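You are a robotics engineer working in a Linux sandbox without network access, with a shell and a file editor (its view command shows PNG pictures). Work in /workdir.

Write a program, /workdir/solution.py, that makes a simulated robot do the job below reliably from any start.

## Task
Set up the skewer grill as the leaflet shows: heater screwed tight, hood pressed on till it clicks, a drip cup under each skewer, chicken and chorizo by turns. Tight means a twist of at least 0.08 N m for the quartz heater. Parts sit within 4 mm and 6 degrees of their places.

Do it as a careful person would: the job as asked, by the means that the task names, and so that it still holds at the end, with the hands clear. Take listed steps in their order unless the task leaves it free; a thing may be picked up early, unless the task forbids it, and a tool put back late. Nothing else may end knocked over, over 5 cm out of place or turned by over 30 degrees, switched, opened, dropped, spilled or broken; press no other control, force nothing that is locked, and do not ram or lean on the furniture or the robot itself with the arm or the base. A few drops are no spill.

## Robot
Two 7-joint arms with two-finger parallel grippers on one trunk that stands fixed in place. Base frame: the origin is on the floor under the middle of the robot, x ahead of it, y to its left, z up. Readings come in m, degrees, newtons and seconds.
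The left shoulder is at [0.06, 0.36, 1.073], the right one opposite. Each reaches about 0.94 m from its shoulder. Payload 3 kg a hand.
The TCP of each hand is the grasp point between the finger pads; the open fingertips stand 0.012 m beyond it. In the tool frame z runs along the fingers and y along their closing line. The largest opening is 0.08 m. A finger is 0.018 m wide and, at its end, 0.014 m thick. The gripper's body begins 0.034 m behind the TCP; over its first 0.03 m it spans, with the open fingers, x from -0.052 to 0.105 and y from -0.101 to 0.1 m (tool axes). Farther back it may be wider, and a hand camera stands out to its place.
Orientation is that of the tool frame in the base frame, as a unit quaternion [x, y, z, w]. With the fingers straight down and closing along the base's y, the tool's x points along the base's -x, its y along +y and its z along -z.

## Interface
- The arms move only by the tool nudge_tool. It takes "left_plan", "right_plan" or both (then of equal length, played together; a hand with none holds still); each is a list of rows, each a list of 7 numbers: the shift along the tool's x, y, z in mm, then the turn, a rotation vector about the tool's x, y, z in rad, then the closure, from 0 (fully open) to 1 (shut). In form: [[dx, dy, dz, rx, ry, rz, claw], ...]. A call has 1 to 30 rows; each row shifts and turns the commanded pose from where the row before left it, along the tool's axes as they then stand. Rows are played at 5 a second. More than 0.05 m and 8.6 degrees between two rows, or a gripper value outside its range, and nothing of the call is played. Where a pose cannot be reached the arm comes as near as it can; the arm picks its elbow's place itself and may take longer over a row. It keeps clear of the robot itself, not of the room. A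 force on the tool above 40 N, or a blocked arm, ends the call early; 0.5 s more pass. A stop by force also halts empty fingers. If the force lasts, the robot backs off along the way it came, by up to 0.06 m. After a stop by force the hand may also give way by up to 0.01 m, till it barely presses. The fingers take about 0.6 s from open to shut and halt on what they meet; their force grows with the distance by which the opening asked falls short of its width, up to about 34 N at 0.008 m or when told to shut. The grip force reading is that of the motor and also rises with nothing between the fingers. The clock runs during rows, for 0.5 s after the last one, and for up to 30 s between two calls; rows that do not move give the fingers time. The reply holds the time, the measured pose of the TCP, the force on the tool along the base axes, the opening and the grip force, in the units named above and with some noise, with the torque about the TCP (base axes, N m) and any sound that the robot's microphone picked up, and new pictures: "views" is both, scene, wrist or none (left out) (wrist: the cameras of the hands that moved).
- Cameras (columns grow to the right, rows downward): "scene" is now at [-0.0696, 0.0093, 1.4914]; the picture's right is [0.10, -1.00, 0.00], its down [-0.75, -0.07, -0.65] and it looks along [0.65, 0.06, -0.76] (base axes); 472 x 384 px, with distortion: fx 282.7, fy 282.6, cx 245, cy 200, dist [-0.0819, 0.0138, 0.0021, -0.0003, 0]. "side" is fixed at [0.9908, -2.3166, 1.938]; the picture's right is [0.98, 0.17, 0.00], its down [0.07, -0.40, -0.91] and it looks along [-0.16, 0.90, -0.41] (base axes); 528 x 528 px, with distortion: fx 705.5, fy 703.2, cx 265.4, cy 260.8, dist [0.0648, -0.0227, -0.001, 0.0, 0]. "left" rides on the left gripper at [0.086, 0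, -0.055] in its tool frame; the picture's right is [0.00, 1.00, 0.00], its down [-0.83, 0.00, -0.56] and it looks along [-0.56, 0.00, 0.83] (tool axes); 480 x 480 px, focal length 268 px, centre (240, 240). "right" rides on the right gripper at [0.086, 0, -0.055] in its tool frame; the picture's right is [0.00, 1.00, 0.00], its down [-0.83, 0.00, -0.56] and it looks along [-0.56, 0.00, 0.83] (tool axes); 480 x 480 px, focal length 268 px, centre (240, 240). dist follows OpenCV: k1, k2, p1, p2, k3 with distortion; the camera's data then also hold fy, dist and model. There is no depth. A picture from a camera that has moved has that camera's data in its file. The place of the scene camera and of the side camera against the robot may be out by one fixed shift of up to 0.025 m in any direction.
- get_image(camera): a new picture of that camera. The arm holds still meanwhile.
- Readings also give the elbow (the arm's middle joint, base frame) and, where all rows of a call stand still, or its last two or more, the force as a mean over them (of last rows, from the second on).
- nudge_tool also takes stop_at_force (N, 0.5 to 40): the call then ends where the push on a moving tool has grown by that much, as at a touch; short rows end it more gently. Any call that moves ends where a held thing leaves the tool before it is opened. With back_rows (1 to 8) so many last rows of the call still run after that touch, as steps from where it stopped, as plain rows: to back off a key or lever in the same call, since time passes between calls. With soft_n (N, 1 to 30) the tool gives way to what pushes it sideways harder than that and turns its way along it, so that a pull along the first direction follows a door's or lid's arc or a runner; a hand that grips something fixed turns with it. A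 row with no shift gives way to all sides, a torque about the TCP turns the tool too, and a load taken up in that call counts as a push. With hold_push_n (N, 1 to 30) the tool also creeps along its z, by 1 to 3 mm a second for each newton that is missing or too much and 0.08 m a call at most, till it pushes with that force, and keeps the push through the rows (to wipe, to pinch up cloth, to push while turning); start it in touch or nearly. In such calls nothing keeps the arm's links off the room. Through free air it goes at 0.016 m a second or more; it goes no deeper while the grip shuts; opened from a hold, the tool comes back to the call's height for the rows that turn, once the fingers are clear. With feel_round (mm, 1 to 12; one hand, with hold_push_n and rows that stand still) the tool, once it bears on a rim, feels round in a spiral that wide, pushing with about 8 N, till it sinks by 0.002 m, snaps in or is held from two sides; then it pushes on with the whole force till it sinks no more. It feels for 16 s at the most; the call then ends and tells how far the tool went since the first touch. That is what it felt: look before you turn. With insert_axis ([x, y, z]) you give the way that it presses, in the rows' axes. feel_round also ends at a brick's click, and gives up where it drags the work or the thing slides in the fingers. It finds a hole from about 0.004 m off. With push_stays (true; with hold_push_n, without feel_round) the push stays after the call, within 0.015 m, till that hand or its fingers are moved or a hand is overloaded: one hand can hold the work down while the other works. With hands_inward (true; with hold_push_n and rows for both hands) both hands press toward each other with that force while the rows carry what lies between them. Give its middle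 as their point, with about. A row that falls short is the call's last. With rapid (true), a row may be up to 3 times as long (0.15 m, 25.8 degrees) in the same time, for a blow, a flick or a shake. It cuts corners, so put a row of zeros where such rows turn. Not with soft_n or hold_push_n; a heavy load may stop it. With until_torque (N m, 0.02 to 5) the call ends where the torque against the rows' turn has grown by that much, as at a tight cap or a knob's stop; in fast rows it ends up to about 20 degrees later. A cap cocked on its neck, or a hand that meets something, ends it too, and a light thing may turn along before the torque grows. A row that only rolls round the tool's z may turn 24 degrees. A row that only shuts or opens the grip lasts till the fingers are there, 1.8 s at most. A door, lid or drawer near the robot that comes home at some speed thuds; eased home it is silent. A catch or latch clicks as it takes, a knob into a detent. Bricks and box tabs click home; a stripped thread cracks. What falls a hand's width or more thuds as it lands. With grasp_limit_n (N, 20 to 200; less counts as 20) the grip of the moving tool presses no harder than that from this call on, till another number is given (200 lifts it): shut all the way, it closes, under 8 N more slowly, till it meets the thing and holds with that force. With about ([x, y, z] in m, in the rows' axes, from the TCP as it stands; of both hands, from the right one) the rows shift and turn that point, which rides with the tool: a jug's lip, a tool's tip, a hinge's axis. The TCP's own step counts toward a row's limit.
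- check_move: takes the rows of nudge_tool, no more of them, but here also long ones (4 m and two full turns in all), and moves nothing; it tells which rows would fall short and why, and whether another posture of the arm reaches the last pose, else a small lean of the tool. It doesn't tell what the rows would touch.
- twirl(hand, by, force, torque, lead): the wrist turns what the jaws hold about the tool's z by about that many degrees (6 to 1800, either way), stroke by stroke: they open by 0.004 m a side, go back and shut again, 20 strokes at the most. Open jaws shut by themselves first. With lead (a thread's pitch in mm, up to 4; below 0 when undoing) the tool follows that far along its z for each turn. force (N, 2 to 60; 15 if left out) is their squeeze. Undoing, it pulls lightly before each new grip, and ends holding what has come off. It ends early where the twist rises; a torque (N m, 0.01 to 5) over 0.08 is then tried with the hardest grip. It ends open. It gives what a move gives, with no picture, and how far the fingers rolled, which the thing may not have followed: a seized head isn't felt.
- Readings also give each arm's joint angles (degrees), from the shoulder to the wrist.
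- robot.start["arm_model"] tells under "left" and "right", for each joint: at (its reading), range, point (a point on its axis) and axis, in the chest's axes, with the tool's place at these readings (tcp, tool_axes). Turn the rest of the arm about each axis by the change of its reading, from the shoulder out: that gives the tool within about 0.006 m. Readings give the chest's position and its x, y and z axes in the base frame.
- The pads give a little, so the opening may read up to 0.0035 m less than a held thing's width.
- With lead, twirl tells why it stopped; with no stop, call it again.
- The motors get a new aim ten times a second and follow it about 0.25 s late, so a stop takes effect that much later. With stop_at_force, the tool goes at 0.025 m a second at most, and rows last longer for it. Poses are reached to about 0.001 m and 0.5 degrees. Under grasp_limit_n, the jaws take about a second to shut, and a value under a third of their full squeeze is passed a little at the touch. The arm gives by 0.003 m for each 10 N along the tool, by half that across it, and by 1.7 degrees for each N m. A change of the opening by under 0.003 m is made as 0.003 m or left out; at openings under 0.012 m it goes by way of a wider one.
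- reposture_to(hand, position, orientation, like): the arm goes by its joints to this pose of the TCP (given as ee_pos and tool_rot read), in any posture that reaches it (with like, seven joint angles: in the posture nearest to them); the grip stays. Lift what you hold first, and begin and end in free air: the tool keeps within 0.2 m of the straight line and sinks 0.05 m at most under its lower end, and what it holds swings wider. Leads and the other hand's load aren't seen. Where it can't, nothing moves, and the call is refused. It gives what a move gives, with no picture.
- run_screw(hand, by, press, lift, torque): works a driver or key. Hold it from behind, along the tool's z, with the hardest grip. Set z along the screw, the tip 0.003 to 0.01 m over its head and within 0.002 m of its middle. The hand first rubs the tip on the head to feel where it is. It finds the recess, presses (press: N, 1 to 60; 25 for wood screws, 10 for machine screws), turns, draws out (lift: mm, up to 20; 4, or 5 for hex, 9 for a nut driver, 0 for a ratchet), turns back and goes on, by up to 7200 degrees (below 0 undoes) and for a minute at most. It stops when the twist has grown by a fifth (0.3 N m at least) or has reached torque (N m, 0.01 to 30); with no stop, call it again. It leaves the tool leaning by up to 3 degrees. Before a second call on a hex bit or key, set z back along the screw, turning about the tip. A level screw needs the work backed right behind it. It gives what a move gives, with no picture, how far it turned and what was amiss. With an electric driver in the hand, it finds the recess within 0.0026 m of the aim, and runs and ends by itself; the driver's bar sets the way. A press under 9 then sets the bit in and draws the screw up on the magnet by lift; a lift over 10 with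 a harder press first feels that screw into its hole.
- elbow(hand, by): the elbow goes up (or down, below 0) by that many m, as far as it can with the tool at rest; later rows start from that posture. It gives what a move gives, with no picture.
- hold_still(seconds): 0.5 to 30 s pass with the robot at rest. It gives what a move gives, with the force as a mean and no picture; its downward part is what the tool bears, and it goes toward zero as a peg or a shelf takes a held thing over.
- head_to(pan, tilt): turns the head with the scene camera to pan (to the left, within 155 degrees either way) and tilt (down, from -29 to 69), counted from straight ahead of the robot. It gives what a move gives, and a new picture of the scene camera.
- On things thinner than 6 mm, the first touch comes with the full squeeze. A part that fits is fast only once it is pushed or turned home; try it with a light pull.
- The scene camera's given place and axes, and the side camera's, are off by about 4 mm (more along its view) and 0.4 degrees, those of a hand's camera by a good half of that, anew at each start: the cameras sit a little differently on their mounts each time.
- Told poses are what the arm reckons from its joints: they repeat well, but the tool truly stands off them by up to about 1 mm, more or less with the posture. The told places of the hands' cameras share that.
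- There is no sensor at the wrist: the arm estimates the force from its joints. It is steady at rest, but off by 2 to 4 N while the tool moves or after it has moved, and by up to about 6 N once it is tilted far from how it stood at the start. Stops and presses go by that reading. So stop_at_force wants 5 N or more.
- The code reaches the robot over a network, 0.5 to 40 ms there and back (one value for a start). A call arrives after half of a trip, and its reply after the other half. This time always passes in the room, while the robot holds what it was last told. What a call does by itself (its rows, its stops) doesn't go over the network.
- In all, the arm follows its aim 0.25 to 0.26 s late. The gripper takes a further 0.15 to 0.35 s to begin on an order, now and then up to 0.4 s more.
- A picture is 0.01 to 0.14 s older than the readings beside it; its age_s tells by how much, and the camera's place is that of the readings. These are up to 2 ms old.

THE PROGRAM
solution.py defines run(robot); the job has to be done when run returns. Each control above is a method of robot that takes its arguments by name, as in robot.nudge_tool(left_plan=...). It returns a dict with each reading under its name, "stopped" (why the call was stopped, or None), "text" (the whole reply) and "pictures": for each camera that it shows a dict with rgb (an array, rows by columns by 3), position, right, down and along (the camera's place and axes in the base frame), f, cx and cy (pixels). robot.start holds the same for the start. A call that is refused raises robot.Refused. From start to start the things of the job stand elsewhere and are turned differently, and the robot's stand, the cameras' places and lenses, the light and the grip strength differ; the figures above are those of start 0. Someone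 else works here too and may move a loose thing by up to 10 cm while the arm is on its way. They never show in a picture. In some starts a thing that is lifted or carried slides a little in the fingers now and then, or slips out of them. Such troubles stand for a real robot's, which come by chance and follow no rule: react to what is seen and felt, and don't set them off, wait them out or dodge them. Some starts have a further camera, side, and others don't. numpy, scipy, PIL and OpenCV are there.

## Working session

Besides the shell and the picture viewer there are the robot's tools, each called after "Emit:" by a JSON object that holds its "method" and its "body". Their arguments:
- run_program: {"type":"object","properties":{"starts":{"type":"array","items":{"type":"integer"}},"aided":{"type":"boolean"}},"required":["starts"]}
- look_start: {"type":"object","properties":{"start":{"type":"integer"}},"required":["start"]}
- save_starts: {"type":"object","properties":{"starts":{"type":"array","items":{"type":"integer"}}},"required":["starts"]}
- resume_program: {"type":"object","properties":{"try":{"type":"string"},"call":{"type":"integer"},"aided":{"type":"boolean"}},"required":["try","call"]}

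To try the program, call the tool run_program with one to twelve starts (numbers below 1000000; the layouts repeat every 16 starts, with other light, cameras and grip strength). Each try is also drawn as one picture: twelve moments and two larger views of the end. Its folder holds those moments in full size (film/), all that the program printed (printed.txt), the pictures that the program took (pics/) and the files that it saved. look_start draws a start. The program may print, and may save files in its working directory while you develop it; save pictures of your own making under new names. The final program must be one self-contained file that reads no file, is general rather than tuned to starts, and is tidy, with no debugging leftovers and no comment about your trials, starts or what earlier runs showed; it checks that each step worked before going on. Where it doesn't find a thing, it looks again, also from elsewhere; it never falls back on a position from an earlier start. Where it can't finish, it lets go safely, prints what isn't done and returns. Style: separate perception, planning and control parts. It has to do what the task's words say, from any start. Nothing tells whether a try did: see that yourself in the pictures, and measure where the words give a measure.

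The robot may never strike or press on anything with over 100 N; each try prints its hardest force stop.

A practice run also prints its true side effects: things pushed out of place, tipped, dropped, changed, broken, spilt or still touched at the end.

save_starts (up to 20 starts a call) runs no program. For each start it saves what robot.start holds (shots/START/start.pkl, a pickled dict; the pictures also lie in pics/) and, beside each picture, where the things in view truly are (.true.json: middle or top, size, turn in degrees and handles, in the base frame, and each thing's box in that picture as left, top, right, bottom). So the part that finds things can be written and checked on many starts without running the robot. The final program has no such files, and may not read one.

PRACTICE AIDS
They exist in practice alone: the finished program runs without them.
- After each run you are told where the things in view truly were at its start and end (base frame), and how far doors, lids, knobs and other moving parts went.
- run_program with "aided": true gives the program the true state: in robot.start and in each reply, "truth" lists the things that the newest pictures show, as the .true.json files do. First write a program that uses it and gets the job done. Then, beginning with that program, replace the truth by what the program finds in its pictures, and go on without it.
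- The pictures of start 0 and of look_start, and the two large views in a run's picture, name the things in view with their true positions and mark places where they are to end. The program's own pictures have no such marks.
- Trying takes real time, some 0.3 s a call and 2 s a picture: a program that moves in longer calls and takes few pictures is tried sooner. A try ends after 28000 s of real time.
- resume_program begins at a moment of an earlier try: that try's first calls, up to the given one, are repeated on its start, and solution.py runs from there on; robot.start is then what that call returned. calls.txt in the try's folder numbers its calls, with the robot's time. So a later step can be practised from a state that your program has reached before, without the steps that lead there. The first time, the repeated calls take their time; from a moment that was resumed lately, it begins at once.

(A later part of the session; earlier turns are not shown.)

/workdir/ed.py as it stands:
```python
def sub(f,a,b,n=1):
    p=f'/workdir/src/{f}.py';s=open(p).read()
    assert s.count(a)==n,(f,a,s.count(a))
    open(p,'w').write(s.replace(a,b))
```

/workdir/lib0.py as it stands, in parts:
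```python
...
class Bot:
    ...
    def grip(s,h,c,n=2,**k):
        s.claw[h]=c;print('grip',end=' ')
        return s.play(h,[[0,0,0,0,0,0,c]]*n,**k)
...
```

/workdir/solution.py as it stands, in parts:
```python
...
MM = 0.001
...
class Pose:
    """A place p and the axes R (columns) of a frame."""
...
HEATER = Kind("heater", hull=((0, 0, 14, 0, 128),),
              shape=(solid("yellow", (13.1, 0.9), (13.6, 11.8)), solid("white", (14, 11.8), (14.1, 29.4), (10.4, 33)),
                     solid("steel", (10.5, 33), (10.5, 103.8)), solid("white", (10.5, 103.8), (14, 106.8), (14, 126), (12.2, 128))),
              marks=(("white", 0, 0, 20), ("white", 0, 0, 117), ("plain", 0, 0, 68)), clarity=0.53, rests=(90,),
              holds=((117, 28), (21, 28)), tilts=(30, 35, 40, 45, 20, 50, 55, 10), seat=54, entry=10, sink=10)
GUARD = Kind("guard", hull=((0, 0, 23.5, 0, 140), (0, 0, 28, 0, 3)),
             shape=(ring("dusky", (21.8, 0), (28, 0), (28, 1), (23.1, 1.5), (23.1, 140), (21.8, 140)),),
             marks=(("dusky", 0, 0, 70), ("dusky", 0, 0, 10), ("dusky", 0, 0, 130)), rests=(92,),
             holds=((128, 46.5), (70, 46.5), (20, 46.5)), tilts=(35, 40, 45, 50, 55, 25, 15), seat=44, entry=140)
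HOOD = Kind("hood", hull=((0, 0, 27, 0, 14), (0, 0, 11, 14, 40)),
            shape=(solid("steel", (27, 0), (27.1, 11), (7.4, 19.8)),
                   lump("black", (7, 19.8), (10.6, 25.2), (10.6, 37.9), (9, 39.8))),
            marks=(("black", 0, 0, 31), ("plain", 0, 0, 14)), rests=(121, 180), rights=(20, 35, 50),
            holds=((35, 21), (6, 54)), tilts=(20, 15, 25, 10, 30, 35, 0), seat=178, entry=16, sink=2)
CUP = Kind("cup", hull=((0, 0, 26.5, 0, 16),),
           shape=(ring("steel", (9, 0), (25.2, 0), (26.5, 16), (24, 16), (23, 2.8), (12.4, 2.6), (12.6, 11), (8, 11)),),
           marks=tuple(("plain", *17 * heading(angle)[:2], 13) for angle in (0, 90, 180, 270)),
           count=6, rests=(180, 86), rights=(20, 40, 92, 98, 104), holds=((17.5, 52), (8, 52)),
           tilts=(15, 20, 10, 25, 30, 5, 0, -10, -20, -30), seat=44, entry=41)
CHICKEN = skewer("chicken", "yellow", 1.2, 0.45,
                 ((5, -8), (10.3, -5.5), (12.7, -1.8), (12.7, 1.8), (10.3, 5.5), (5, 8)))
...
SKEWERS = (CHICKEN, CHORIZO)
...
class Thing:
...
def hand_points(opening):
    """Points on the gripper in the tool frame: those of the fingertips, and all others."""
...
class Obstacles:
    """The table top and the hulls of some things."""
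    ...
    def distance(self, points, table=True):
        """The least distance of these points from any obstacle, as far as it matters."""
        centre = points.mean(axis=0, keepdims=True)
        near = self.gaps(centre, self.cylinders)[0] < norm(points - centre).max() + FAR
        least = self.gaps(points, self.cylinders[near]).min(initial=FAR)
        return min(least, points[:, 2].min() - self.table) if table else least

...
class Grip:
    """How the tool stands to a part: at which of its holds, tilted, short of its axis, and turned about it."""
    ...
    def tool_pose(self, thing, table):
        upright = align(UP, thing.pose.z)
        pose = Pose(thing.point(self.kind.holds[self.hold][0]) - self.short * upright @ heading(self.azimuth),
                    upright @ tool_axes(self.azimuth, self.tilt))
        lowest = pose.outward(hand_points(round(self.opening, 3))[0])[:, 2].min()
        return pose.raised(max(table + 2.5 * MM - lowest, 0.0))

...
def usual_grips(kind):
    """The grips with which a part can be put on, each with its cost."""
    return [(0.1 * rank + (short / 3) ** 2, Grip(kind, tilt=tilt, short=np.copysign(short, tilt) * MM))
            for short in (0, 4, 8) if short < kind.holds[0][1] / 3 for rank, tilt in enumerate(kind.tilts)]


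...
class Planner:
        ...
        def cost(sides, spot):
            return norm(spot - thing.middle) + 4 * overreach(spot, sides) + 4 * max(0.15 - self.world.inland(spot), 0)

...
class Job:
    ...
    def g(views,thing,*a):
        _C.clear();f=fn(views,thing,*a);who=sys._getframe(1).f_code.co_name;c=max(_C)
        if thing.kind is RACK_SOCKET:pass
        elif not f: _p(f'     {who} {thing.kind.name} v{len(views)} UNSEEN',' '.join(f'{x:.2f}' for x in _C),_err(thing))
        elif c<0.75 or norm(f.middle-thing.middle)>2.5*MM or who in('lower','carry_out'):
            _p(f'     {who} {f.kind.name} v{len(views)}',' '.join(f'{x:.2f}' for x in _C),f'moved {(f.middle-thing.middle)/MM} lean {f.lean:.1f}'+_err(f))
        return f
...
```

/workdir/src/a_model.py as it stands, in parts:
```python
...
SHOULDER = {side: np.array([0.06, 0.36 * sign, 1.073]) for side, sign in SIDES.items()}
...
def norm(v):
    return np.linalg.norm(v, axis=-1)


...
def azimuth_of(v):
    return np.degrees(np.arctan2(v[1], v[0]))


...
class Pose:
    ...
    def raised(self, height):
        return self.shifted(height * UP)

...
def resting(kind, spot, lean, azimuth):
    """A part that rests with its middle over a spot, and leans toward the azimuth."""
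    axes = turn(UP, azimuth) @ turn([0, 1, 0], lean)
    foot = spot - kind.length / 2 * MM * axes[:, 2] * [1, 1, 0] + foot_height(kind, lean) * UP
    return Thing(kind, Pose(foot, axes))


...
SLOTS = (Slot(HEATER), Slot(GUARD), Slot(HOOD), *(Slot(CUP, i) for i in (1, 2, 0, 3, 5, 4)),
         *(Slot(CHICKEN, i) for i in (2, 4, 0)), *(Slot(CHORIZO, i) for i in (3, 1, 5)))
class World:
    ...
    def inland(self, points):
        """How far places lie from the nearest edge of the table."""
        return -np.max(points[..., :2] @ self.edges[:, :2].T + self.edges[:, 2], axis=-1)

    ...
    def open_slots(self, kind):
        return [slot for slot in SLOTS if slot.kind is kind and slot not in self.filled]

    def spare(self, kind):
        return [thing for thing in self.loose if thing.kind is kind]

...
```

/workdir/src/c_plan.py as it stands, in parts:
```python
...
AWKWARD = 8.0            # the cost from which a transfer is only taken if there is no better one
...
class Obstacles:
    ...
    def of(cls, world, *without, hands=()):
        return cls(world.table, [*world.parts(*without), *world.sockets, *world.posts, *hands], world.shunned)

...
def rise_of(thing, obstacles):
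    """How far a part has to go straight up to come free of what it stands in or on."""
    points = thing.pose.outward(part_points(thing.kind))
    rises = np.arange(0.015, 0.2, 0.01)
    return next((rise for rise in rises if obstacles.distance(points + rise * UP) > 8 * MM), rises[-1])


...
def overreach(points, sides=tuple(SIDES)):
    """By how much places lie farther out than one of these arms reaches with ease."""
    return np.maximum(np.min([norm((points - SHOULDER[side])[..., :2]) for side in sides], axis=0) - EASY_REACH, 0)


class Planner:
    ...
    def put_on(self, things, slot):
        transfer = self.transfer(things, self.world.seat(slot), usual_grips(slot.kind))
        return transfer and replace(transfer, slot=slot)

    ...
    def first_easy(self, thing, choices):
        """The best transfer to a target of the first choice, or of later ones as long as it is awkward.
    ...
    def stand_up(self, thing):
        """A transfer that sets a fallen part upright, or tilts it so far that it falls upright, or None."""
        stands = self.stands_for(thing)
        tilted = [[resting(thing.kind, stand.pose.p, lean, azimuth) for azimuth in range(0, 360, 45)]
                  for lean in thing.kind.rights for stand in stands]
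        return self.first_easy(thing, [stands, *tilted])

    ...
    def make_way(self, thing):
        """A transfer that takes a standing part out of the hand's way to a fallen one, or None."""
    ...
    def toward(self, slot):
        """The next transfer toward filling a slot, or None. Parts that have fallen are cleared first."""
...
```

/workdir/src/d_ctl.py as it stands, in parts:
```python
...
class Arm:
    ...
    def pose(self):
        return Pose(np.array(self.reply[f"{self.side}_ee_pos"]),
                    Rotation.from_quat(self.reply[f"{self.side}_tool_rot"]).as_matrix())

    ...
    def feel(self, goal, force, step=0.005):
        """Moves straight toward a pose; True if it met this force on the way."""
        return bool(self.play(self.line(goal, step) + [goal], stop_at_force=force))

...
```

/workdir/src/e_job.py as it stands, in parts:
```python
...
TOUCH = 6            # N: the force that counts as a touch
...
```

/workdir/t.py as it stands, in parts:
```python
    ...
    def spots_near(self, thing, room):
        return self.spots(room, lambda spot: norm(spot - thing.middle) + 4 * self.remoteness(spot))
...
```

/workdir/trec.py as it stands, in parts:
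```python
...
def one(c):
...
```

```bash
cd /workdir && cat src/d_ctl.py
```

```text
# ======================================================================================
# Control
# ======================================================================================

FULL_OPENING = 0.08
ELBOW_UP = [0, 10, 0, 115, 0, 55, 0]   # joint angles of an arm that reaches straight ahead


class Setback(Exception):
    """A step did not work; the job looks again, near the lost part if there is one, and retries."""

    def __init__(self, reason, lost=None):
        super().__init__(reason)
        self.lost = lost


class Arm:
    """One arm. Every move starts from the pose that was last measured."""

    def __init__(self, robot, side):
        self.robot, self.side = robot, side
        self.reply = robot.start
        self.closure = self.closure_for(self.opening)
        self.load = None           # the part in the fingers, with its pose in the tool frame
        self.at_part = False       # whether the fingers have gone in round a part
        self.heard_click = False   # since the fingers last shut

    @staticmethod
    def closure_for(opening):
        return float(np.clip(1 - opening / FULL_OPENING, 0, 1))

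    @property
    def pose(self):
        return Pose(np.array(self.reply[f"{self.side}_ee_pos"]),
                    Rotation.from_quat(self.reply[f"{self.side}_tool_rot"]).as_matrix())

    @property
    def opening(self):
        return self.reply[f"{self.side}_gripper_width"]

    @property
    def hand(self):
        return Thing(hand_kind(round(self.opening / MM)), self.pose)

    @property
    def held(self):
        return Thing(self.load.kind, self.pose @ self.load.pose)

    @held.setter
    def held(self, thing):
        self.load = Thing(thing.kind, self.pose.inverse() @ thing.pose)

    def call(self, control, **arguments):
        """Runs one of the robot's controls, and returns why it stopped early, or None."""
        opening = self.opening
        try:
            self.reply = control(**arguments)
        except self.robot.Refused as refusal:
            raise Setback(f"a move was refused: {refusal}") from refusal
        self.heard_click |= any(sound in str(self.reply.get("heard")) for sound in ("snap", "click"))
        if self.load and ("left the tool" in str(self.reply["stopped"]) or self.opening < opening - 6 * MM):
            lost, self.load, self.at_part = self.held, None, False
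            raise Setback(f"the {lost.kind.name} left the fingers", lost)
        return self.reply["stopped"]

    def picture(self):
        return self.robot.get_image(camera=self.side)["pictures"][self.side]

    def play(self, poses, **options):
        """Plays one row for each pose, and returns why it stopped early, or None."""
        rows = []
        for before, after in zip([self.pose, *poses], poses):
            step = before.inverse() @ after
            rows.append([*map(float, step.p / MM), *map(float, Rotation.from_matrix(step.R).as_rotvec()), self.closure])
        for first in range(0, len(rows), 30):
            stopped = self.call(self.robot.nudge_tool, **{f"{self.side}_plan": rows[first:first + 30]}, **options)
            if stopped:
                return stopped
        return None

    def line(self, goal, step):
        return [to_pose(state) for state in between(to_state(self.side, self.pose), to_state(self.side, goal), step)]

    def travel(self, corners, lead_in=()):
        """Follows a way through free air, easing into and out of its corners."""
        step = 0.028 if self.load else 0.035
        poses = list(lead_in)
        for a, b in zip(corners, corners[1:]):
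            if norm(b - a) > MM:
                shares = np.linspace(0, np.pi, int(np.pi / 2 * norm(b - a) / step) + 3)[1:]
                poses += [to_pose(a + (b - a) * (1 - np.cos(share)) / 2) for share in shares]
        stopped = self.play(poses + [to_pose(corners[-1])])
        if stopped:
            raise Setback(f"a move was stopped: {stopped}")

    def settle(self, goal, tolerance=0.35 * MM):
        """Takes out what is left between the tool and a pose close by."""
        for _ in range(3):
            if norm(to_state(self.side, self.pose) - to_state(self.side, goal)) < 3 * tolerance \
                    and norm(self.pose.p - goal.p) < tolerance:
                break
            if self.feel(goal, 10):
                raise Setback("the hand met something")
        if norm(self.pose.p - goal.p) > 3 * MM + tolerance:
            raise Setback("the arm does not reach its aim")

    def feel(self, goal, force, step=0.005):
        """Moves straight toward a pose; True if it met this force on the way."""
        return bool(self.play(self.line(goal, step) + [goal], stop_at_force=force))

    def slide(self, goal):
        """Moves straight to a pose, out of a tight place."""
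        self.travel([to_state(self.side, self.pose), to_state(self.side, goal)])

    def unfold(self, pose):
        """Goes to a pose in free air by the joints, which puts the elbow up."""
        self.call(self.robot.reposture_to, hand=self.side, position=pose.p.tolist(),
                  orientation=Rotation.from_matrix(pose.R).as_quat().tolist(), like=ELBOW_UP)

    @property
    def twisted(self):
        """Whether the joints of the shoulder or of the wrist have wound against each other."""
        angles = self.reply[f"{self.side}_joint angles"]
        return abs(angles[2]) > 70 or abs(angles[4]) > 110

    def mind_elbow(self):
        """Raises the elbow if it has sunk to one side."""
        across = unit(np.cross(UP, arm_posture(self.side, self.pose)[0] - SHOULDER[self.side]))
        if abs((self.reply[f"{self.side}_elbow"] - SHOULDER[self.side]) @ across) > 0.1:
            with suppress(Setback):
                self.call(self.robot.elbow, hand=self.side, by=0.1)

    def open_to(self, opening):
        self.load, self.closure = None, self.closure_for(opening)
        if abs(self.opening - min(opening, FULL_OPENING)) > MM:
            self.play([self.pose] * 2)

    def shut(self):
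        self.closure, self.heard_click = 1.0, False
        self.play([self.pose] * 2, grasp_limit_n=200)

    def twirl(self, **how):
        opening = self.opening
        stopped = self.call(self.robot.twirl, hand=self.side, **how)
        self.open_to(opening)
        return stopped
```

```bash
cd /workdir && cat src/e_job.py; cat build.py; cat src/z_dev.py src/y_drop.py; cat ed.py
```

```text
# ======================================================================================
# The job
# ======================================================================================

TRIES = 8            # for each step
TOUCH = 6            # N: the force that counts as a touch
CLICK_FORCE = 30     # N: the most with which the hood is pressed
PULL_FORCE = 30      # N: the most with which the base is drawn
HEATER_TORQUE = 0.2  # N m: well over the 0.08 that counts as tight
HEATER_PITCH = 4     # mm


class NoWay(Setback):
    """A hand cannot get to a pose; it has not moved."""


class Job:
    def __init__(self, robot):
        self.arms = {side: Arm(robot, side) for side in SIDES}
        self.mounts = {side: Pose(np.zeros(3)) for side in SIDES}
        self.world = World()
        self.under_way = None      # the transfer whose part is in the fingers
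        self.vacated = []          # places from which a part was seen to be gone
        self.pulled = False        # whether the base has been drawn nearer
        self.heater_depth = None   # how far the heater was last seen to be screwed in
        self.hood_clicked = False

    def run(self):
        steps = [("finding the parts", self.get_ready)]
        fastenings = {HEATER: ("screwing the heater tight", self.screw_heater),
                      HOOD: ("pressing the hood on", self.press_hood)}
        for slot in SLOTS:
            steps.append((f"putting on the {slot}", partial(self.fill, slot)))
            steps += [fastenings[slot.kind]] if slot.kind in fastenings else []
        while steps and self.attempt(*steps[0]):
            steps.pop(0)
        with suppress(Setback):
            self.free_hands()
            for arm in self.arms.values():
                self.go(arm, lookouts(arm.side)[-1])
        print("Not done: " + ", ".join(name for name, _ in steps) if steps else "The grill is set up.")

    def attempt(self, name, step):
        """Does a step; after a setback it frees the hands, looks over the table and tries again."""
        for earlier in range(TRIES):
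            try:
                if earlier:
                    self.free_hands()
                    self.survey()
                step()
                return True
            except Setback as setback:
                print(f"Setback in {name}: {setback}")
                if setback.lost:
                    self.world.lost_at = setback.lost.middle
        return False

    # ---- moving and looking

    def way(self, arm, start, end, load):
        way = Router(self.world, arm.side, arm.opening, self.arms[OTHER[arm.side]].hand, load).route(start, end)
        if way is None:
            raise NoWay(f"the {arm.side} hand has no free way")
        return way

    def go(self, arm, pose):
        if norm(to_state(arm.side, arm.pose) - to_state(arm.side, pose)) > 5 * MM:
            arm.travel(self.way(arm, arm.pose, pose, arm.load))
            arm.mind_elbow()
            arm.settle(pose, 3 * MM)

    def retire(self, arm, pose):
        """Sends an empty hand to a pose in the open, and unwinds its arm there."""
        self.go(arm, pose)
        arm.open_to(FULL_OPENING)
        if arm.twisted:
            arm.unfold(pose)

    def look(self, arm):
        return View(arm.picture(), arm.pose, arm.opening, self.mounts[arm.side], [self.arms[OTHER[arm.side]].hand])

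    def make_room(self, side, busy):
        """Sends the other hand to where it can watch without being in the way of these poses."""
        self.retire(self.arms[OTHER[side]], plan_watch(self.world, OTHER[side], busy))

    def look_from(self, poses_for):
        """Views from both hands, at those of their poses that they can get to."""
        views = []
        for arm in sorted(self.arms.values(), key=lambda arm: SIDES[arm.side] * arm.pose.p[1]):
            self.retire(self.arms[OTHER[arm.side]], lookouts(OTHER[arm.side])[-1])
            for pose in poses_for(arm.side):
                with suppress(NoWay):
                    self.go(arm, pose)
                    arm.open_to(FULL_OPENING)
                    views.append(self.look(arm))
        return views

    def survey(self):
        """Looks over the table, and from more places as long as something is missing."""
        world, views, base = self.world, [], None
        rounds = [lookouts, partial(lookouts, farther=True)]
        if world.lost_at is not None:
            rounds.insert(1, partial(views_round, place=np.r_[world.lost_at[:2], world.table + 0.05]))
        for poses_for in rounds:
            views += self.look_from(poses_for)
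            base = find_base(views, world)
            if base:
                world.base, world.table = base, world.table or base.pose.p[2]
                if take_stock(views, world, fallen_too=poses_for is not lookouts):
                    return
        if base is None:
            raise Setback("the base is not in sight")

    def calibrate(self, arm):
        """Finds from close views of the base how the hand's camera is mounted, and where the label is."""
        world, views = self.world, []
        poses = close_views(arm.side, world.base)
        self.make_room(arm.side, poses)
        for pose in poses:
            with suppress(NoWay):
                self.go(arm, pose)
                views.append(self.look(arm))
        others = world.parts(world.base)
        if len(views) < 3:
            raise Setback("the base cannot be seen from close by")
        correction, base, _ = mount_error(views, world.base, others)
        for view in views:
            view.pose = view.pose @ correction
            seen = track([view], base, others)
            if seen is None or norm(seen.pose.p - base.pose.p) > 3 * MM:
                raise Setback("the base has moved")
        self.mounts[arm.side] = self.mounts[arm.side] @ correction
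        world.base = with_label_in_front(views, base, others)
        return base.pose.p[2]

    def watch_grill(self, arm, *in_front):
        """Views of the grill from both hands, which agree on where the base is."""
        world = self.world
        views = [self.look(arm), self.look(self.arms[OTHER[arm.side]])]
        others = [*world.parts(world.base), *in_front]
        own, side = (paint_fit([view], world.base, others)[1] > 0.3 and track([view], world.base, others)
                     for view in views)
        if own or side and norm(side.pose.p - world.base.pose.p) > 3 * MM:
            world.base = own or side
        elif not side:
            world.base = find_base(views, world) or world.base
        if side:
            views[1].pose = world.base.pose @ side.pose.inverse() @ views[1].pose
        return views

    def check_places(self, views):
        """Makes sure that no loose part is gone from a place that the views show."""
        for view, thing in product(views, self.world.loose):
            if all(norm(thing.middle - place) > 0.01 for place in self.vacated) \
                    and vanished(view, thing, self.world.parts(thing)):
                self.vacated.append(thing.middle)
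                raise Setback(f"a {thing.kind.name} has been moved")

    # ---- handling parts

    def reach(self, arm, thing, grip):
        """Brings the open fingers round a part, and returns the part as it is seen there."""
        world = self.world
        others = [other for other in world.parts() if other.kind is not thing.kind or not overlap(thing, other)]
        arm.open_to(grip.opening)
        self.go(arm, grip.tool_pose(thing, world.table).backed(APPROACH))
        views = [self.look(arm)]
        thing = track(views, thing, others)
        if thing is None:
            raise Setback(f"the {grip.kind.name} is not where it was")
        self.check_places(views)
        arm.at_part = True
        if arm.feel(grip.tool_pose(thing, world.table), TOUCH + 2):
            raise Setback(f"the hand met something on its way to the {grip.kind.name}")
        views.append(self.look(arm))
        near = track(views[1:], thing, others)
        if near is None or norm(near.middle - thing.middle) > FINGER_GAP:
            raise Setback(f"the {grip.kind.name} is not between the fingers")
        thing = track(views, near, others) or near
        arm.settle(grip.tool_pose(thing, world.table), 0.6 * MM)
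        return thing

    @staticmethod
    def shut_on(arm, grip):
        arm.shut()
        if abs(arm.opening - grip.width) > 5 * MM:
            raise Setback(f"the fingers do not hold the {grip.kind.name} as they should")

    def grasp(self, arm, thing, grip):
        self.shut_on(arm, grip)
        across = arm.pose.R[:, 1]
        arm.held = thing.shifted((arm.pose.p - grip.tool_pose(thing, self.world.table).p) @ across * across)

    def release(self, arm):
        arm.open_to(arm.opening + (9 * MM if arm.closure == 1 else 0))
        arm.at_part = False
        arm.slide(arm.pose.backed(APPROACH))

    def lower(self, arm, transfer):
        """Lowers the held part, under both cameras, till it sits at its target."""
        world, kind, entry = self.world, arm.load.kind, transfer.entry
        touches = 0
        for _ in range(9):
            views = self.watch_grill(arm, arm.held)
            target = (world.seat(transfer.slot) if transfer.slot else transfer.target).shifted(transfer.early * UP)
            held = track_held(views, arm.held, arm.pose, world.parts())
            if held is None:
                raise Setback(f"the {kind.name} is not seen in the fingers")
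            arm.held = held
            offset = held.pose.p - target.pose.p
            height, miss = offset[2], norm(offset[:2])
            threaded = kind is CUP and touches > 1 and miss < 2.5 * MM and height + transfer.early < 30 * MM
            if held.sits_at(target) or threaded:
                return
            goal = carrying_pose(arm.pose, held, target)
            if miss > 3 * MM and height < entry + 5 * MM:
                arm.slide(arm.pose.raised(entry + 15 * MM - height))
                height = entry + 15 * MM
            if miss > 8 * MM:
                self.go(arm, goal.raised(height))
                continue
            arm.settle(goal.raised(height + (1.5 * MM if touches else 0)))
            depth = 25 * MM if height > 0.1 else 0.0 if transfer.early else -4 * MM
            touches += arm.feel(goal.raised(depth), TOUCH + min(touches, 3), 0.005 if height > 0.1 else 0.003)
        raise Setback(f"the {kind.name} does not go into its place")

    def carry_out(self, transfer):
        world, arm = self.world, self.arms[transfer.side]
        take = transfer.take.tool_pose(transfer.thing, world.table)
        put = transfer.put.tool_pose(transfer.target, world.table)
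        self.make_room(arm.side, passage(take, 0.15) + passage(put, 0.15))
        thing = self.reach(arm, transfer.thing, transfer.take)
        world.remove(transfer.thing)
        lifted = arm.pose.raised(rise_of(thing, Obstacles.of(world)))
        load = Thing(thing.kind, arm.pose.inverse() @ thing.pose)
        way = self.way(arm, lifted, transfer.hover(world.table), load)
        self.grasp(arm, thing, transfer.take)
        self.under_way = replace(transfer, thing=thing)
        arm.travel(way, lead_in=arm.line(lifted, 0.008))
        self.lower(arm, transfer)
        if transfer.slot == Slot(HOOD):
            self.click(arm)
        self.release(arm)
        views = self.watch_grill(arm, transfer.target)
        seen = track(views, world.seat(transfer.slot) if transfer.slot else transfer.target, world.parts())
        in_order = seen and not world.fallen()
        if seen:
            world.add(seen)
        else:
            world.lost_at = transfer.target.middle
        if in_order:
            self.check_places(views)
        else:
            self.survey()

    def shun(self, transfer):
        """Notes the end of a transfer at which it failed, so that another grip is tried there next."""
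        carried = self.arms[transfer.side].load is not None
        grip, thing = (transfer.put, transfer.target) if carried else (transfer.take, transfer.thing)
        self.world.shunned.append(grip.tool_pose(thing, self.world.table).raised(carried * transfer.early))

    def pull_base(self):
        """Draws the base a little nearer by one of its spindles. False if there is no room for that."""
        world, planner = self.world, Planner(self.world)
        pull = planner.pull()
        hold = pull and planner.hold(pull[0], SPINDLE.tilts)
        if not hold:
            return False
        (spindle, shift), (side, grip) = pull, hold
        arm, on_base = self.arms[side], world.base.pose.inverse() @ grip.tool_pose(spindle, world.table)
        self.make_room(side, [world.base.pose @ on_base, (world.base.pose @ on_base).backed(APPROACH).shifted(shift)])
        arm.open_to(grip.opening)
        self.go(arm, (world.base.pose @ on_base).backed(APPROACH))
        self.watch_grill(arm)
        if norm(arm.pose.p - (world.base.pose @ on_base).backed(APPROACH).p) > 0.01:
            raise Setback("the base has moved")
        arm.at_part = True
        arm.settle(world.base.pose @ on_base, MM)
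        self.shut_on(arm, grip)
        arm.feel(arm.pose.shifted(shift), PULL_FORCE, 0.003)
        self.release(arm)
        self.pulled = True
        self.survey()
        return True

    def put_back(self, arm):
        """Sets the held part down where it came from or, failing that, on what is under it."""
        back = replace(self.under_way, target=self.under_way.thing, put=self.under_way.take, early=0.0, slot=None)
        try:
            if arm.twisted:
                aloft = lookouts(arm.side)[-1].raised(0.1)
                arm.travel(self.way(arm, arm.pose, aloft, arm.load))
                arm.unfold(aloft)
            self.go(arm, back.hover(self.world.table))
            self.lower(arm, back)
        except Setback:
            if not arm.load:
                raise
            arm.feel(arm.pose.raised(self.world.table - arm.pose.p[2]), TOUCH)
            self.world.lost_at = arm.held.middle
        self.world.loose.append(arm.held)
        self.release(arm)

    def free_hands(self):
        """Puts back what a hand holds, and brings both hands out into the open."""
        for arm in self.arms.values():
            if arm.load:
                self.put_back(arm)
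            elif arm.at_part:
                self.release(arm)

    # ---- the steps

    def get_ready(self):
        if self.world.base is None:
            for arm in self.arms.values():
                rest = lookouts(arm.side)[-1]
                arm.slide(arm.pose.raised(max(rest.p[2] - arm.pose.p[2], 0)))
                arm.unfold(rest)
            self.survey()
        self.world.table = np.mean([self.calibrate(arm) for arm in self.arms.values()])
        self.survey()

    def fill(self, last):
        """Fills a slot, and any earlier one that has to be emptied meanwhile."""
        for _ in range(12):
            slot = next((slot for slot in SLOTS[:SLOTS.index(last) + 1] if slot not in self.world.filled), None)
            if slot is None:
                return
            if not self.world.spare(slot.kind):
                raise Setback(f"no {slot.kind.name} is in sight")
            if not Planner(self.world).can_serve(slot, np.inf if self.pulled else AWKWARD) and self.pull_base():
                continue
            transfer = Planner(self.world).toward(slot)
            if transfer is None:
                raise Setback(f"the {slot.kind.name} cannot be taken as it lies")
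            try:
                self.carry_out(transfer)
            except Setback as setback:
                if not setback.lost:
                    self.shun(transfer)
                raise
        raise Setback(f"the {slot.kind.name} does not stay in its place")

    def hold_in_place(self, slot, tilts, depth=0.0):
        """Brings open fingers round a part on the grill, which has sunk by this depth."""
        while not (plan := Planner(self.world).hold(self.world.seat(slot), tilts)):
            if not self.pull_base():
                raise Setback(f"the {slot} is out of reach")
        seat, (side, grip) = self.world.seat(slot).shifted(-depth * UP), plan
        pose = grip.tool_pose(seat, self.world.table)
        self.make_room(side, [pose, pose.backed(APPROACH)])
        return self.arms[side], self.reach(self.arms[side], seat, grip), grip

    def screw_heater(self):
        """Turns the heater till it takes the torque, and sees that it is down. A jammed one is eased first."""
        world = self.world
        arm, _, _ = self.hold_in_place(Slot(HEATER), (0,), self.heater_depth or 0.0)
        if self.heater_depth is not None:
            arm.twirl(by=-120, force=20, lead=-HEATER_PITCH)
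        for _ in range(3):
            stopped = arm.twirl(by=1100, force=20, torque=HEATER_TORQUE, lead=HEATER_PITCH)
            if stopped:
                break
        self.release(arm)
        self.heater_depth = depth_sunk(self.watch_grill(arm), world.seat(Slot(HEATER)), [world.base])
        if "torque asked for" not in str(stopped) or (self.heater_depth or 0.0) < (HEATER.sink - 3) * MM:
            raise Setback("the heater is not screwed home")

    def click(self, arm):
        """Presses the held hood down, unless it has clicked already."""
        if not arm.heard_click:
            arm.feel(arm.pose.raised(-0.018), CLICK_FORCE, MM)
        self.hood_clicked = arm.heard_click

    def press_hood(self):
        if not self.hood_clicked:
            arm, hood, grip = self.hold_in_place(Slot(HOOD), HOOD.tilts)
            self.grasp(arm, hood, grip)
            self.click(arm)
            self.release(arm)
        if not self.hood_clicked:
            raise Setback("the hood did not click")


def run(robot):
    Job(robot).run()
import sys
parts=['a_model','b_see','b_find','c_plan','d_ctl','e_job']+sys.argv[1:]
open('/workdir/solution.py','w').write(''.join(open(f'/workdir/src/{p}.py').read() for p in parts))


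import pickle,time,sys,traceback
np.set_printoptions(suppress=True,precision=1,linewidth=200)
_K={'red grill base':BASE,'quartz heater':HEATER,'slotted heater guard':GUARD,'guard hood':HOOD,'drip cup':CUP,'chicken skewer':CHICKEN,'chorizo skewer':CHORIZO}
_S=dict(n=0,truth=[],t=0,job=None,calls=0)
def _ser(t): return t and (t.kind.name,t.pose.p,t.pose.R)
def _err(t):
    c=[x for x in _S['truth'] if _K.get(x['name']) is t.kind]
    if not c: return ''
    x=min(c,key=lambda x:norm(t.middle-x['centre']));return f" err {(t.middle-x['centre'])/MM} tilt {x['tilt']}"
def _p(*a): print(f"[{_S['t']:.0f} p{_S['n']} c{_S['calls']}]",*a)
def _picture(s):
    r=s.robot.get_image(camera=s.side);_S['n']+=1;_S['calls']+=1;j=_S['job'];w=j.world
    T=_S['T']=r.get('truth',[]);_S['truth']=T+[x for x in _S['truth'] if x.get('n')==_S['n']-1]
    for x in T:x['n']=_S['n']
    tag=sys._getframe(3).f_code.co_name
    o=j.arms[OTHER[s.side]]
    pickle.dump({**s.reply,**{k:v for k,v in o.reply.items() if k.startswith(o.side)},**r,'mount':(j.mounts[s.side].p,j.mounts[s.side].R),'mounts':{h:(m.p,m.R) for h,m in j.mounts.items()},
      'world':dict(base=_ser(w.base),table=w.table,filled=[(x.kind.name,x.spindle) for x in w.filled],loose=[_ser(t) for t in w.loose],sockets=[_ser(t) for t in w.sockets],posts=[_ser(t) for t in w.posts],bare=w.bare,edges=w.edges,lost_at=w.lost_at),
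      'held':[_ser(a.held) for a in j.arms.values() if a.load]},open(f"p{_S['n']:03d}_{tag}.pkl",'wb'))
    return r['pictures'][s.side]
Arm.picture=_picture
_call=Arm.call
def _c(s,control,**k):
    _S['calls']+=1;e0=s.reply[s.side+'_elbow']
    try: return _call(s,control,**k)
    except Setback as e:
        _p('   call setback',e,s.pose.p/MM);raise
    finally:
        r=s.reply;_S['t']=r['time_s']
        if 'hand' in k: _p('   ',s.side,{a:b for a,b in k.items() if a in('by','like')},'elbow',e0,r[s.side+'_elbow'],r[s.side+'_joint angles'],r['stopped'],r.get('fingers rolled',''))
        elif r['stopped'] or r.get('heard'): _p('    stop',str(r['stopped'])[:50],r.get('heard',''),s.pose.p/MM,r[s.side+'_wrist_force'])
        for a in r:
            if 'reach' in a and 'by' not in k:_p('    SHORT',a,str(r[a])[:200],r[s.side+'_joint angles'])
        if abs(r[s.side+'_elbow'][1])>0.52:_p('    ELBOW',s.side,r[s.side+'_elbow'])
Arm.call=_c
_locate=locate;_C=[]
def locate(views,thing,*a):
    f,c=_locate(views,thing,*a);_C.append(float(c));return f,c
def _wrap(fn):
    def g(views,thing,*a):
        _C.clear();f=fn(views,thing,*a);who=sys._getframe(1).f_code.co_name;c=max(_C)
        if thing.kind is RACK_SOCKET:pass
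        elif not f: _p(f'     {who} {thing.kind.name} v{len(views)} UNSEEN',' '.join(f'{x:.2f}' for x in _C),_err(thing))
        elif c<0.75 or norm(f.middle-thing.middle)>2.5*MM or who in('lower','carry_out'):
            _p(f'     {who} {f.kind.name} v{len(views)}',' '.join(f'{x:.2f}' for x in _C),f'moved {(f.middle-thing.middle)/MM} lean {f.lean:.1f}'+_err(f))
        return f
    return g
_identify=identify
def identify(*a):
    n=len(_C);f,c=_identify(*a);del _C[n:];_C.append(float(c));return f,c
track=_wrap(track);track_held=_wrap(track_held)
_find=find
def find(views,kind,count,searches,known):
    _C.clear();t0=time.process_time();r=_find(views,kind,count,searches,known)
    _p(f'     find {kind.name} {len(r)}/{count} searches {len(searches)} {time.process_time()-t0:.0f}s',' '.join(f'{x:.2f}' for x in sorted(_C)[::-1][:count+2]));return r
_ts=take_stock
def take_stock(views,world,*a,**k):
    t0=time.process_time();old=list(world.loose);r=_ts(views,world,*a,**k)
    _p(f'  stock {r} {time.process_time()-t0:.0f}s table {world.table:.4f} posts {len(world.posts)} bare {len(world.bare)} base {world.base.pose.p/MM} yaw {azimuth_of(world.base.pose.R[:,0]):.0f}'+_err(world.base),'missing',[(k.name,world.missing(k)) for k in PARTS if world.missing(k)])
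    for t in world.loose:
        if old and not any(norm(t.middle-o.middle)<0.008 for o in old):_p('   NEW',t.kind.name,t.middle/MM,f'lean {t.lean:.0f} az {azimuth_of(t.pose.z):.0f}',_err(t))
    seen={}
    for v in views:
        for x in v.T:seen[(x['name'],*np.round(x['centre'],2))]=x
    for x in seen.values():
        k=_K.get(x['name'])
        if k and not any(t.kind is k and norm(t.middle-x['centre'])<0.013 for t in world.parts()):_p('   TRUTH unfound',k.name,x['centre'],x['tilt'])
    return r
_look=Job.look
def _lk(s,arm):
    v=_look(s,arm);v.T=_S['T'];return v
Job.look=_lk
_co=Job.carry_out
def _carry(s,t):
    _p(f'TRANSFER {t.slot or t.thing.kind.name+" to table"} {t.side} cost {t.cost:.1f} from {t.thing.middle/MM} lean {t.thing.lean:.0f} to {t.target.middle/MM} lean {t.target.lean:.0f} hold {t.take.hold} tilt {t.take.tilt} short {t.take.short} az {t.take.azimuth}>{t.put.azimuth} early {t.early}');_co(s,t)
Job.carry_out=_carry
def run(robot):
    j=_S['job']=Job(robot);t0=time.process_time();out=sys.stdout;sys.stdout=open('log.txt','w',buffering=1)
    try: j.run()
    except Exception: traceback.print_exc(file=sys.stdout)
    _p('END cpu',round(time.process_time()-t0),{h:m.p/MM for h,m in j.mounts.items()});sys.stdout=out
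    print(''.join(l for l in open('log.txt') if not l.startswith('[') and 'let go' not in l)[-400:]+' '*3000)

import os,random as _r
DROP={'heater':0.25,'guard':0.25,'hood':0.4,'cup':0.15,'chicken':0.6,'chorizo':0.6}
_play=Arm.play;_D=dict(done=set())
def _dplay(s,poses,**o):
    f=sys._getframe(1);j=_S['job']
    if f.f_code.co_name=='travel' and len(f.f_locals['lead_in']) and j.under_way.slot and j.under_way.slot not in _D['done'] and j.under_way.thing.lean<8:
        _D['done'].add(j.under_way.slot)
        if _r.random()<DROP[s.load.kind.name]:
            n0=len(f.f_locals['lead_in']);k=min(n0+int(_r.expovariate(1/7)),len(poses)-2);first=max(0,k-24)
            if first:_play(s,poses[:first])
            P=poses[first:k+4];rows=[]
            for i,(a,b) in enumerate(zip([s.pose,*P],P)):
                st=a.inverse()@b;rows.append([*map(float,st.p/MM),*map(float,Rotation.from_matrix(st.R).as_rotvec()),1.0 if i+first<k else s.closure_for(s.opening+0.006)])
            kind=s.load.kind;at=poses[k].outward(s.load.pose.p);load,s.load=s.load,None
            s.call(s.robot.nudge_tool,**{s.side+'_plan':rows});s.at_part=False;s.closure=rows[-1][-1]
            _p(f'DROP {kind.name} row {k-n0}/{len(poses)-n0} foot {at/MM}')
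            raise Setback(f'the {kind.name} was let go',Thing(kind,s.pose@load.pose))
    return _play(s,poses,**o)
Arm.play=_dplay
def sub(f,a,b,n=1):
    p=f'/workdir/src/{f}.py';s=open(p).read()
    assert s.count(a)==n,(f,a,s.count(a))
    open(p,'w').write(s.replace(a,b))
```

```bash
cd /workdir && cp -r src old/src_before17 && cat > /tmp/e1.py <<'EOF'
import sys;sys.path.insert(0,'/workdir')
from ed import sub
sub('a_model','(0, 0, 38, 0, 11)','(0, 0, 45, 0, 11)')
sub('c_plan','bend > -27','bend > -23')
sub('c_plan','''        return np.sum((np.abs(x) < 8) & (z < 10)) >= 4
''','''        return np.sum((np.abs(x) < 8) & (z < 10)) >= 4

    @property
    def fits(self):
        """Whether the open hand keeps clear of the part itself."""
        part = Thing(self.kind, Pose(np.zeros(3)))
        tips, rest = map(self.tool_pose(part, -np.inf).outward, hand_points(round(self.opening, 3)))
        hull = Obstacles(-np.inf, [part])
        return hull.distance(tips) > -2 * MM and hull.distance(rest) > 3 * MM
''')
sub('c_plan','''def all_grips(kind):
    return [(hold + (short / 3) ** 2, Grip(kind, hold, tilt, np.copysign(short, tilt) * MM))
            for short in (0, 6) for hold in range(len(kind.holds)) for tilt in range(-180, 180, 6)]
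''','''@lru_cache(maxsize=None)
def all_grips(kind):
    """The grips with which a part can be taken as it lies, each with its cost."""
    grips = [(hold + (short / 3) ** 2, Grip(kind, hold, tilt, np.copysign(short, tilt) * MM))
             for short in (0, 6) for hold in range(len(kind.holds)) for tilt in range(-180, 180, 6)]
    return [(cost, grip) for cost, grip in grips if grip.fits]
''')
sub('c_plan','''        grips = [(cost, grip) for cost, grip in all_grips(thing.kind) if grip.tilt > 0 or thing.kind not in SKEWERS]
''','''        grips = [(cost, grip) for cost, grip in all_grips(thing.kind)
                 if thing.kind not in SKEWERS or 0 < grip.tilt <= max(thing.kind.tilts)]
''')
EOF
python /tmp/e1.py && python build.py && python - <<'EOF'
import sys;sys.path.insert(0,'/workdir')
from solution import *
for k in (HEATER,GUARD,HOOD,CUP,CHICKEN):
    for h in range(len(k.holds)):
        for sh in (0,6):
            ok={g.tilt for c,g in all_grips(k) if g.hold==h and abs(g.short)==sh*MM}
            print(k.name,k.holds[h],sh,''.join('#' if t in ok else '.' for t in range(-180,0,6)),''.join('#' if t in ok else '.' for t in range(0,180,6)))
    print([g.tilt for c,g in usual_grips(k) if not g.fits])
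EOF
cat trec.py
```

```text
heater (117, 28) 0 ...........################### ##################............
heater (117, 28) 6 ..........#################### ###################...........
heater (21, 28) 0 ###################........... ...........###################
heater (21, 28) 6 ###################........... ..........####################
[]
guard (128, 46.5) 0 .............################# ##################............
guard (128, 46.5) 6 ............################## ##################............
guard (70, 46.5) 0 .............#####............ .............#####............
guard (70, 46.5) 6 ............########.......... ............########..........
guard (20, 46.5) 0 ########...#######............ .............#######...#######
guard (20, 46.5) 6 ##################............ ............##################
[]
hood (35, 21) 0 ..............################ #################.............
hood (35, 21) 6 ............################## ###################...........
hood (6, 54) 0 ##########################.... .....#########################
hood (6, 54) 6 ############################.. ...###########################
[]
cup (17.5, 52) 0 #########..################### ####################..########
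cup (17.5, 52) 6 ############################## ##############################
cup (8, 52) 0 ############################## ##############################
cup (8, 52) 6 ############################## ##############################
[]
chicken (157, 14) 0 ............################## ##################............
chicken (157, 14) 6 ...........################### ###################...........
chicken (165, 14) 0 ............################## ##################............
chicken (165, 14) 6 ...........################### ###################...........
chicken (150, 14) 0 ............################## ##################............
chicken (150, 14) 6 ...........################### ###################...........
chicken (24, 4) 0 ###################........... ............##################
chicken (24, 4) 6 ###################........... ...........###################
chicken (13, 4) 0 ##################............ ............##################
chicken (13, 4) 6 ###################........... ...........###################
[]
from dev import *
from multiprocessing import Pool
C=pickle.load(open('cases.pkl','rb'))
def one(c):
    n,x=c;w=world_of(x);t=w.loose[-1];k=t.kind
    if not w.fallen():return '',[]
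    for s in SLOTS:
        if s.kind is k:break
        if s not in w.filled and not (s.kind is not CUP and Obstacles(0,[t]).room_round(w.seat(s))<-.004):w.filled.append(s)
    todo=[s for s in SLOTS if s in w.filled or s.kind is k]
    out=f'{n} {k.name} lean {t.lean:.0f}:';ims=[]
    for i in range(7):
        if not w.fallen():break
        s=next(s for s in todo if s not in w.filled);t0=time.time();p=Planner(w).toward(s);dt=f'{time.time()-t0:.0f}s'
        if p is None:out+=' NONE '+dt;ims.append(top(w,n+' NONE',sc=480));break
        if 0:
            h=min((h for h,_ in k.holds),key=lambda h:norm(np.cross((p.thing.point(h)-p.start.p)*[1,1,0],p.shift)))
            a=shoved(p.thing,h,unit(p.shift)*SHOVE);ims.append(top(w,n+' shove',[a],sc=480,hand=p.start));w.remove(p.thing);w.add(a);out+=f' | SHOVE {h} {dt}';continue
        a=p.take.tool_pose(p.thing,w.table);b=p.put.tool_pose(p.target,w.table)
        if p.cost>12:ims.append(top(w,n,[p.target],sc=480,hand=a))
        w.remove(p.thing);idle=plan_watch(w,OTHER[p.side],[a,a.raised(.15),b,b.raised(.15)])
        r=Router(w,p.side,p.take.opening,Thing(hand_kind(80),idle),Thing(p.thing.kind,a.inverse()@p.thing.pose)).route(a.raised(rise_of(p.thing,Obstacles.of(w))),p.hover(w.table))
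        out+=f' | {p.thing.kind.name[:4]} {p.thing.lean:.0f}>{"seat" if p.slot else str(round(p.target.lean))+str((p.target.middle[:2]*100).astype(int))} {p.side[0]} h{p.take.hold} c{p.cost:.0f} {dt}'+('' if r else ' NOROUTE')
        w.add(resting(k,np.r_[p.target.middle[:2],w.table],0,0) if round(p.target.lean) in k.rights else p.target)
    return out+'\n',ims
if __name__=='__main__':
  with Pool(2) as p:R=p.map(one,[c for c in C if len(sys.argv)<2 or any(a in c[0]+' '+c[1]['loose'][-1][0] for a in sys.argv[1:])],1)
  print(''.join(r[0] for r in R));ims=sum((r[1] for r in R),[])
  if ims:grid(ims,5)
```

```bash
cd /workdir && cat > /tmp/e2.py <<'EOF'
import sys;sys.path.insert(0,'/workdir')
from ed import sub
sub('c_plan','''        """Bare spots near a part and off the table's edges, two within easy reach of each arm."""
        def cost(sides, spot):
            return norm(spot - thing.middle) + 4 * overreach(spot, sides) + 4 * max(0.15 - self.world.inland(spot), 0)

''','''        """Bare spots near a part, off the table's edges and the walls, two within easy reach of each arm."""
        def cost(sides, spot):
            cramped = max(0.15 - self.world.inland(spot), 0) + max(abs(spot[1]) - SHOULDER["left"][1], 0)
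            return norm(spot - thing.middle) + 4 * (overreach(spot, sides) + cramped)

''')
sub('c_plan','''        kind = thing.kind
        for slant, spot in product((0, 25, -25), self.spots_near(thing, kind.length * MM / 2 + 0.02)):
            targets = [resting(kind, spot, kind.rests[0] + slant, azimuth) for azimuth in range(0, 360, 45)]
            transfers = [self.transfer([thing], target, all_grips(kind)) for target in targets]
            for transfer in sorted(filter(None, transfers), key=attrgetter("cost")):
                laid = resting(kind, spot, kind.rests[0], azimuth_of(transfer.target.pose.z))
                if self.put_on([laid], self.world.open_slots(kind)[0]) or self.stand_up(laid):
                    return transfer
        return None
''','''        kind, best, least = thing.kind, None, np.inf
        for slant, spot in product((0, 25, -25), self.spots_near(thing, kind.length * MM / 2 + 0.02)):
            targets = [resting(kind, spot, kind.rests[0] + slant, azimuth) for azimuth in range(0, 360, 45)]
            for transfer in filter(None, (self.transfer([thing], target, all_grips(kind)) for target in targets)):
                laid = resting(kind, spot, kind.rests[0], azimuth_of(transfer.target.pose.z))
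                onward = self.put_on([laid], self.world.open_slots(kind)[0]) or self.stand_up(laid)
                if onward and transfer.cost + 2 * onward.cost < least:
                    best, least = transfer, transfer.cost + 2 * onward.cost
            if best and (slant or least < best.cost + 2 * AWKWARD):
                break
        return best
''')
sub('c_plan','''                transfers.append(len(stands) >= len(in_the_way) and self.first_easy(other, [stands]))
''','''                transfers.append(len(stands) >= len(in_the_way) and self.first_easy(other, [stands])
                                 or onto_grill and other in world.loose and other.kind in SKEWERS
                                 and self.put_on([other], world.open_slots(other.kind)[0]))
''')
sub('c_plan','''    def make_way(self, thing):
        """A transfer that takes a standing part out of the hand's way to a fallen one, or None."""
''','''    def make_way(self, thing, onto_grill=False):
        """A transfer that takes a standing part out of the hand's way to a fallen one, or None."""
''')
sub('c_plan','''    def toward(self, slot):
        """The next transfer toward filling a slot, or None. Parts that have fallen are cleared first."""
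        fallen = self.world.fallen()
        standing = [thing for thing in self.world.spare(slot.kind) if thing not in fallen]
        ideas = [partial(self.put_on, [thing], slot) for thing in fallen if thing.kind is slot.kind]
        ideas += [partial(rescue, thing) for rescue in (self.stand_up, self.lay_nearer, self.make_way) for thing in fallen]
        ideas.append(partial(self.put_on, standing, slot))
        if slot.kind not in SKEWERS:
            ideas.append(partial(self.change_hands, standing, slot))
''','''    def toward(self, slot, *later):
        """The next transfer toward filling these slots, or None. Parts that have fallen are cleared first."""
        fallen = self.world.fallen()
        standing = [thing for thing in self.world.spare(slot.kind) if thing not in fallen]
        ready = [slot, *later] if slot.kind in SKEWERS else [slot]
        rescues = self.stand_up, self.lay_nearer, self.make_way
        ideas = [partial(self.put_on, [thing], one) for thing, one in product(fallen, ready) if thing.kind is one.kind]
        ideas += [partial(rescue, thing) for rescue, thing in product(rescues, fallen)]
        ideas.append(partial(self.put_on, standing, slot))
        if slot.kind in SKEWERS:
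            ideas += [partial(self.make_way, thing, onto_grill=True) for thing in fallen]
        else:
            ideas.append(partial(self.change_hands, standing, slot))
''')
sub('e_job','''            slot = next((slot for slot in SLOTS[:SLOTS.index(last) + 1] if slot not in self.world.filled), None)
            if slot is None:
                return
''','''            due = [slot for slot in SLOTS[:SLOTS.index(last) + 1] if slot not in self.world.filled]
            if not due:
                return
            slot = due[0]
''')
sub('e_job','toward(slot)','toward(*due)')
sub('e_job','''        try:
            if arm.twisted:
''','''        try:
            arm.feel(arm.pose.raised(rise_of(arm.held, Obstacles.of(self.world))), 2 * TOUCH)
            if arm.twisted:
''')
EOF
python /tmp/e2.py && python build.py && python tcases.py 016 | tail -3; sed -i 's/s=next(s for s in todo if s not in w.filled);t0=time.time();p=Planner(w).toward(s)/s=[s for s in todo if s not in w.filled];s=s[:[x.kind for x in s].index(k)+1] if k in [x.kind for x in s] else s;t0=time.time();p=Planner(w).toward(*s)/' trec.py; time python trec.py
```

```text
43
Still running in the background as job /tmp/bash_jobs.1000/0d22b9ba5ea5 (pid 5920).
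```

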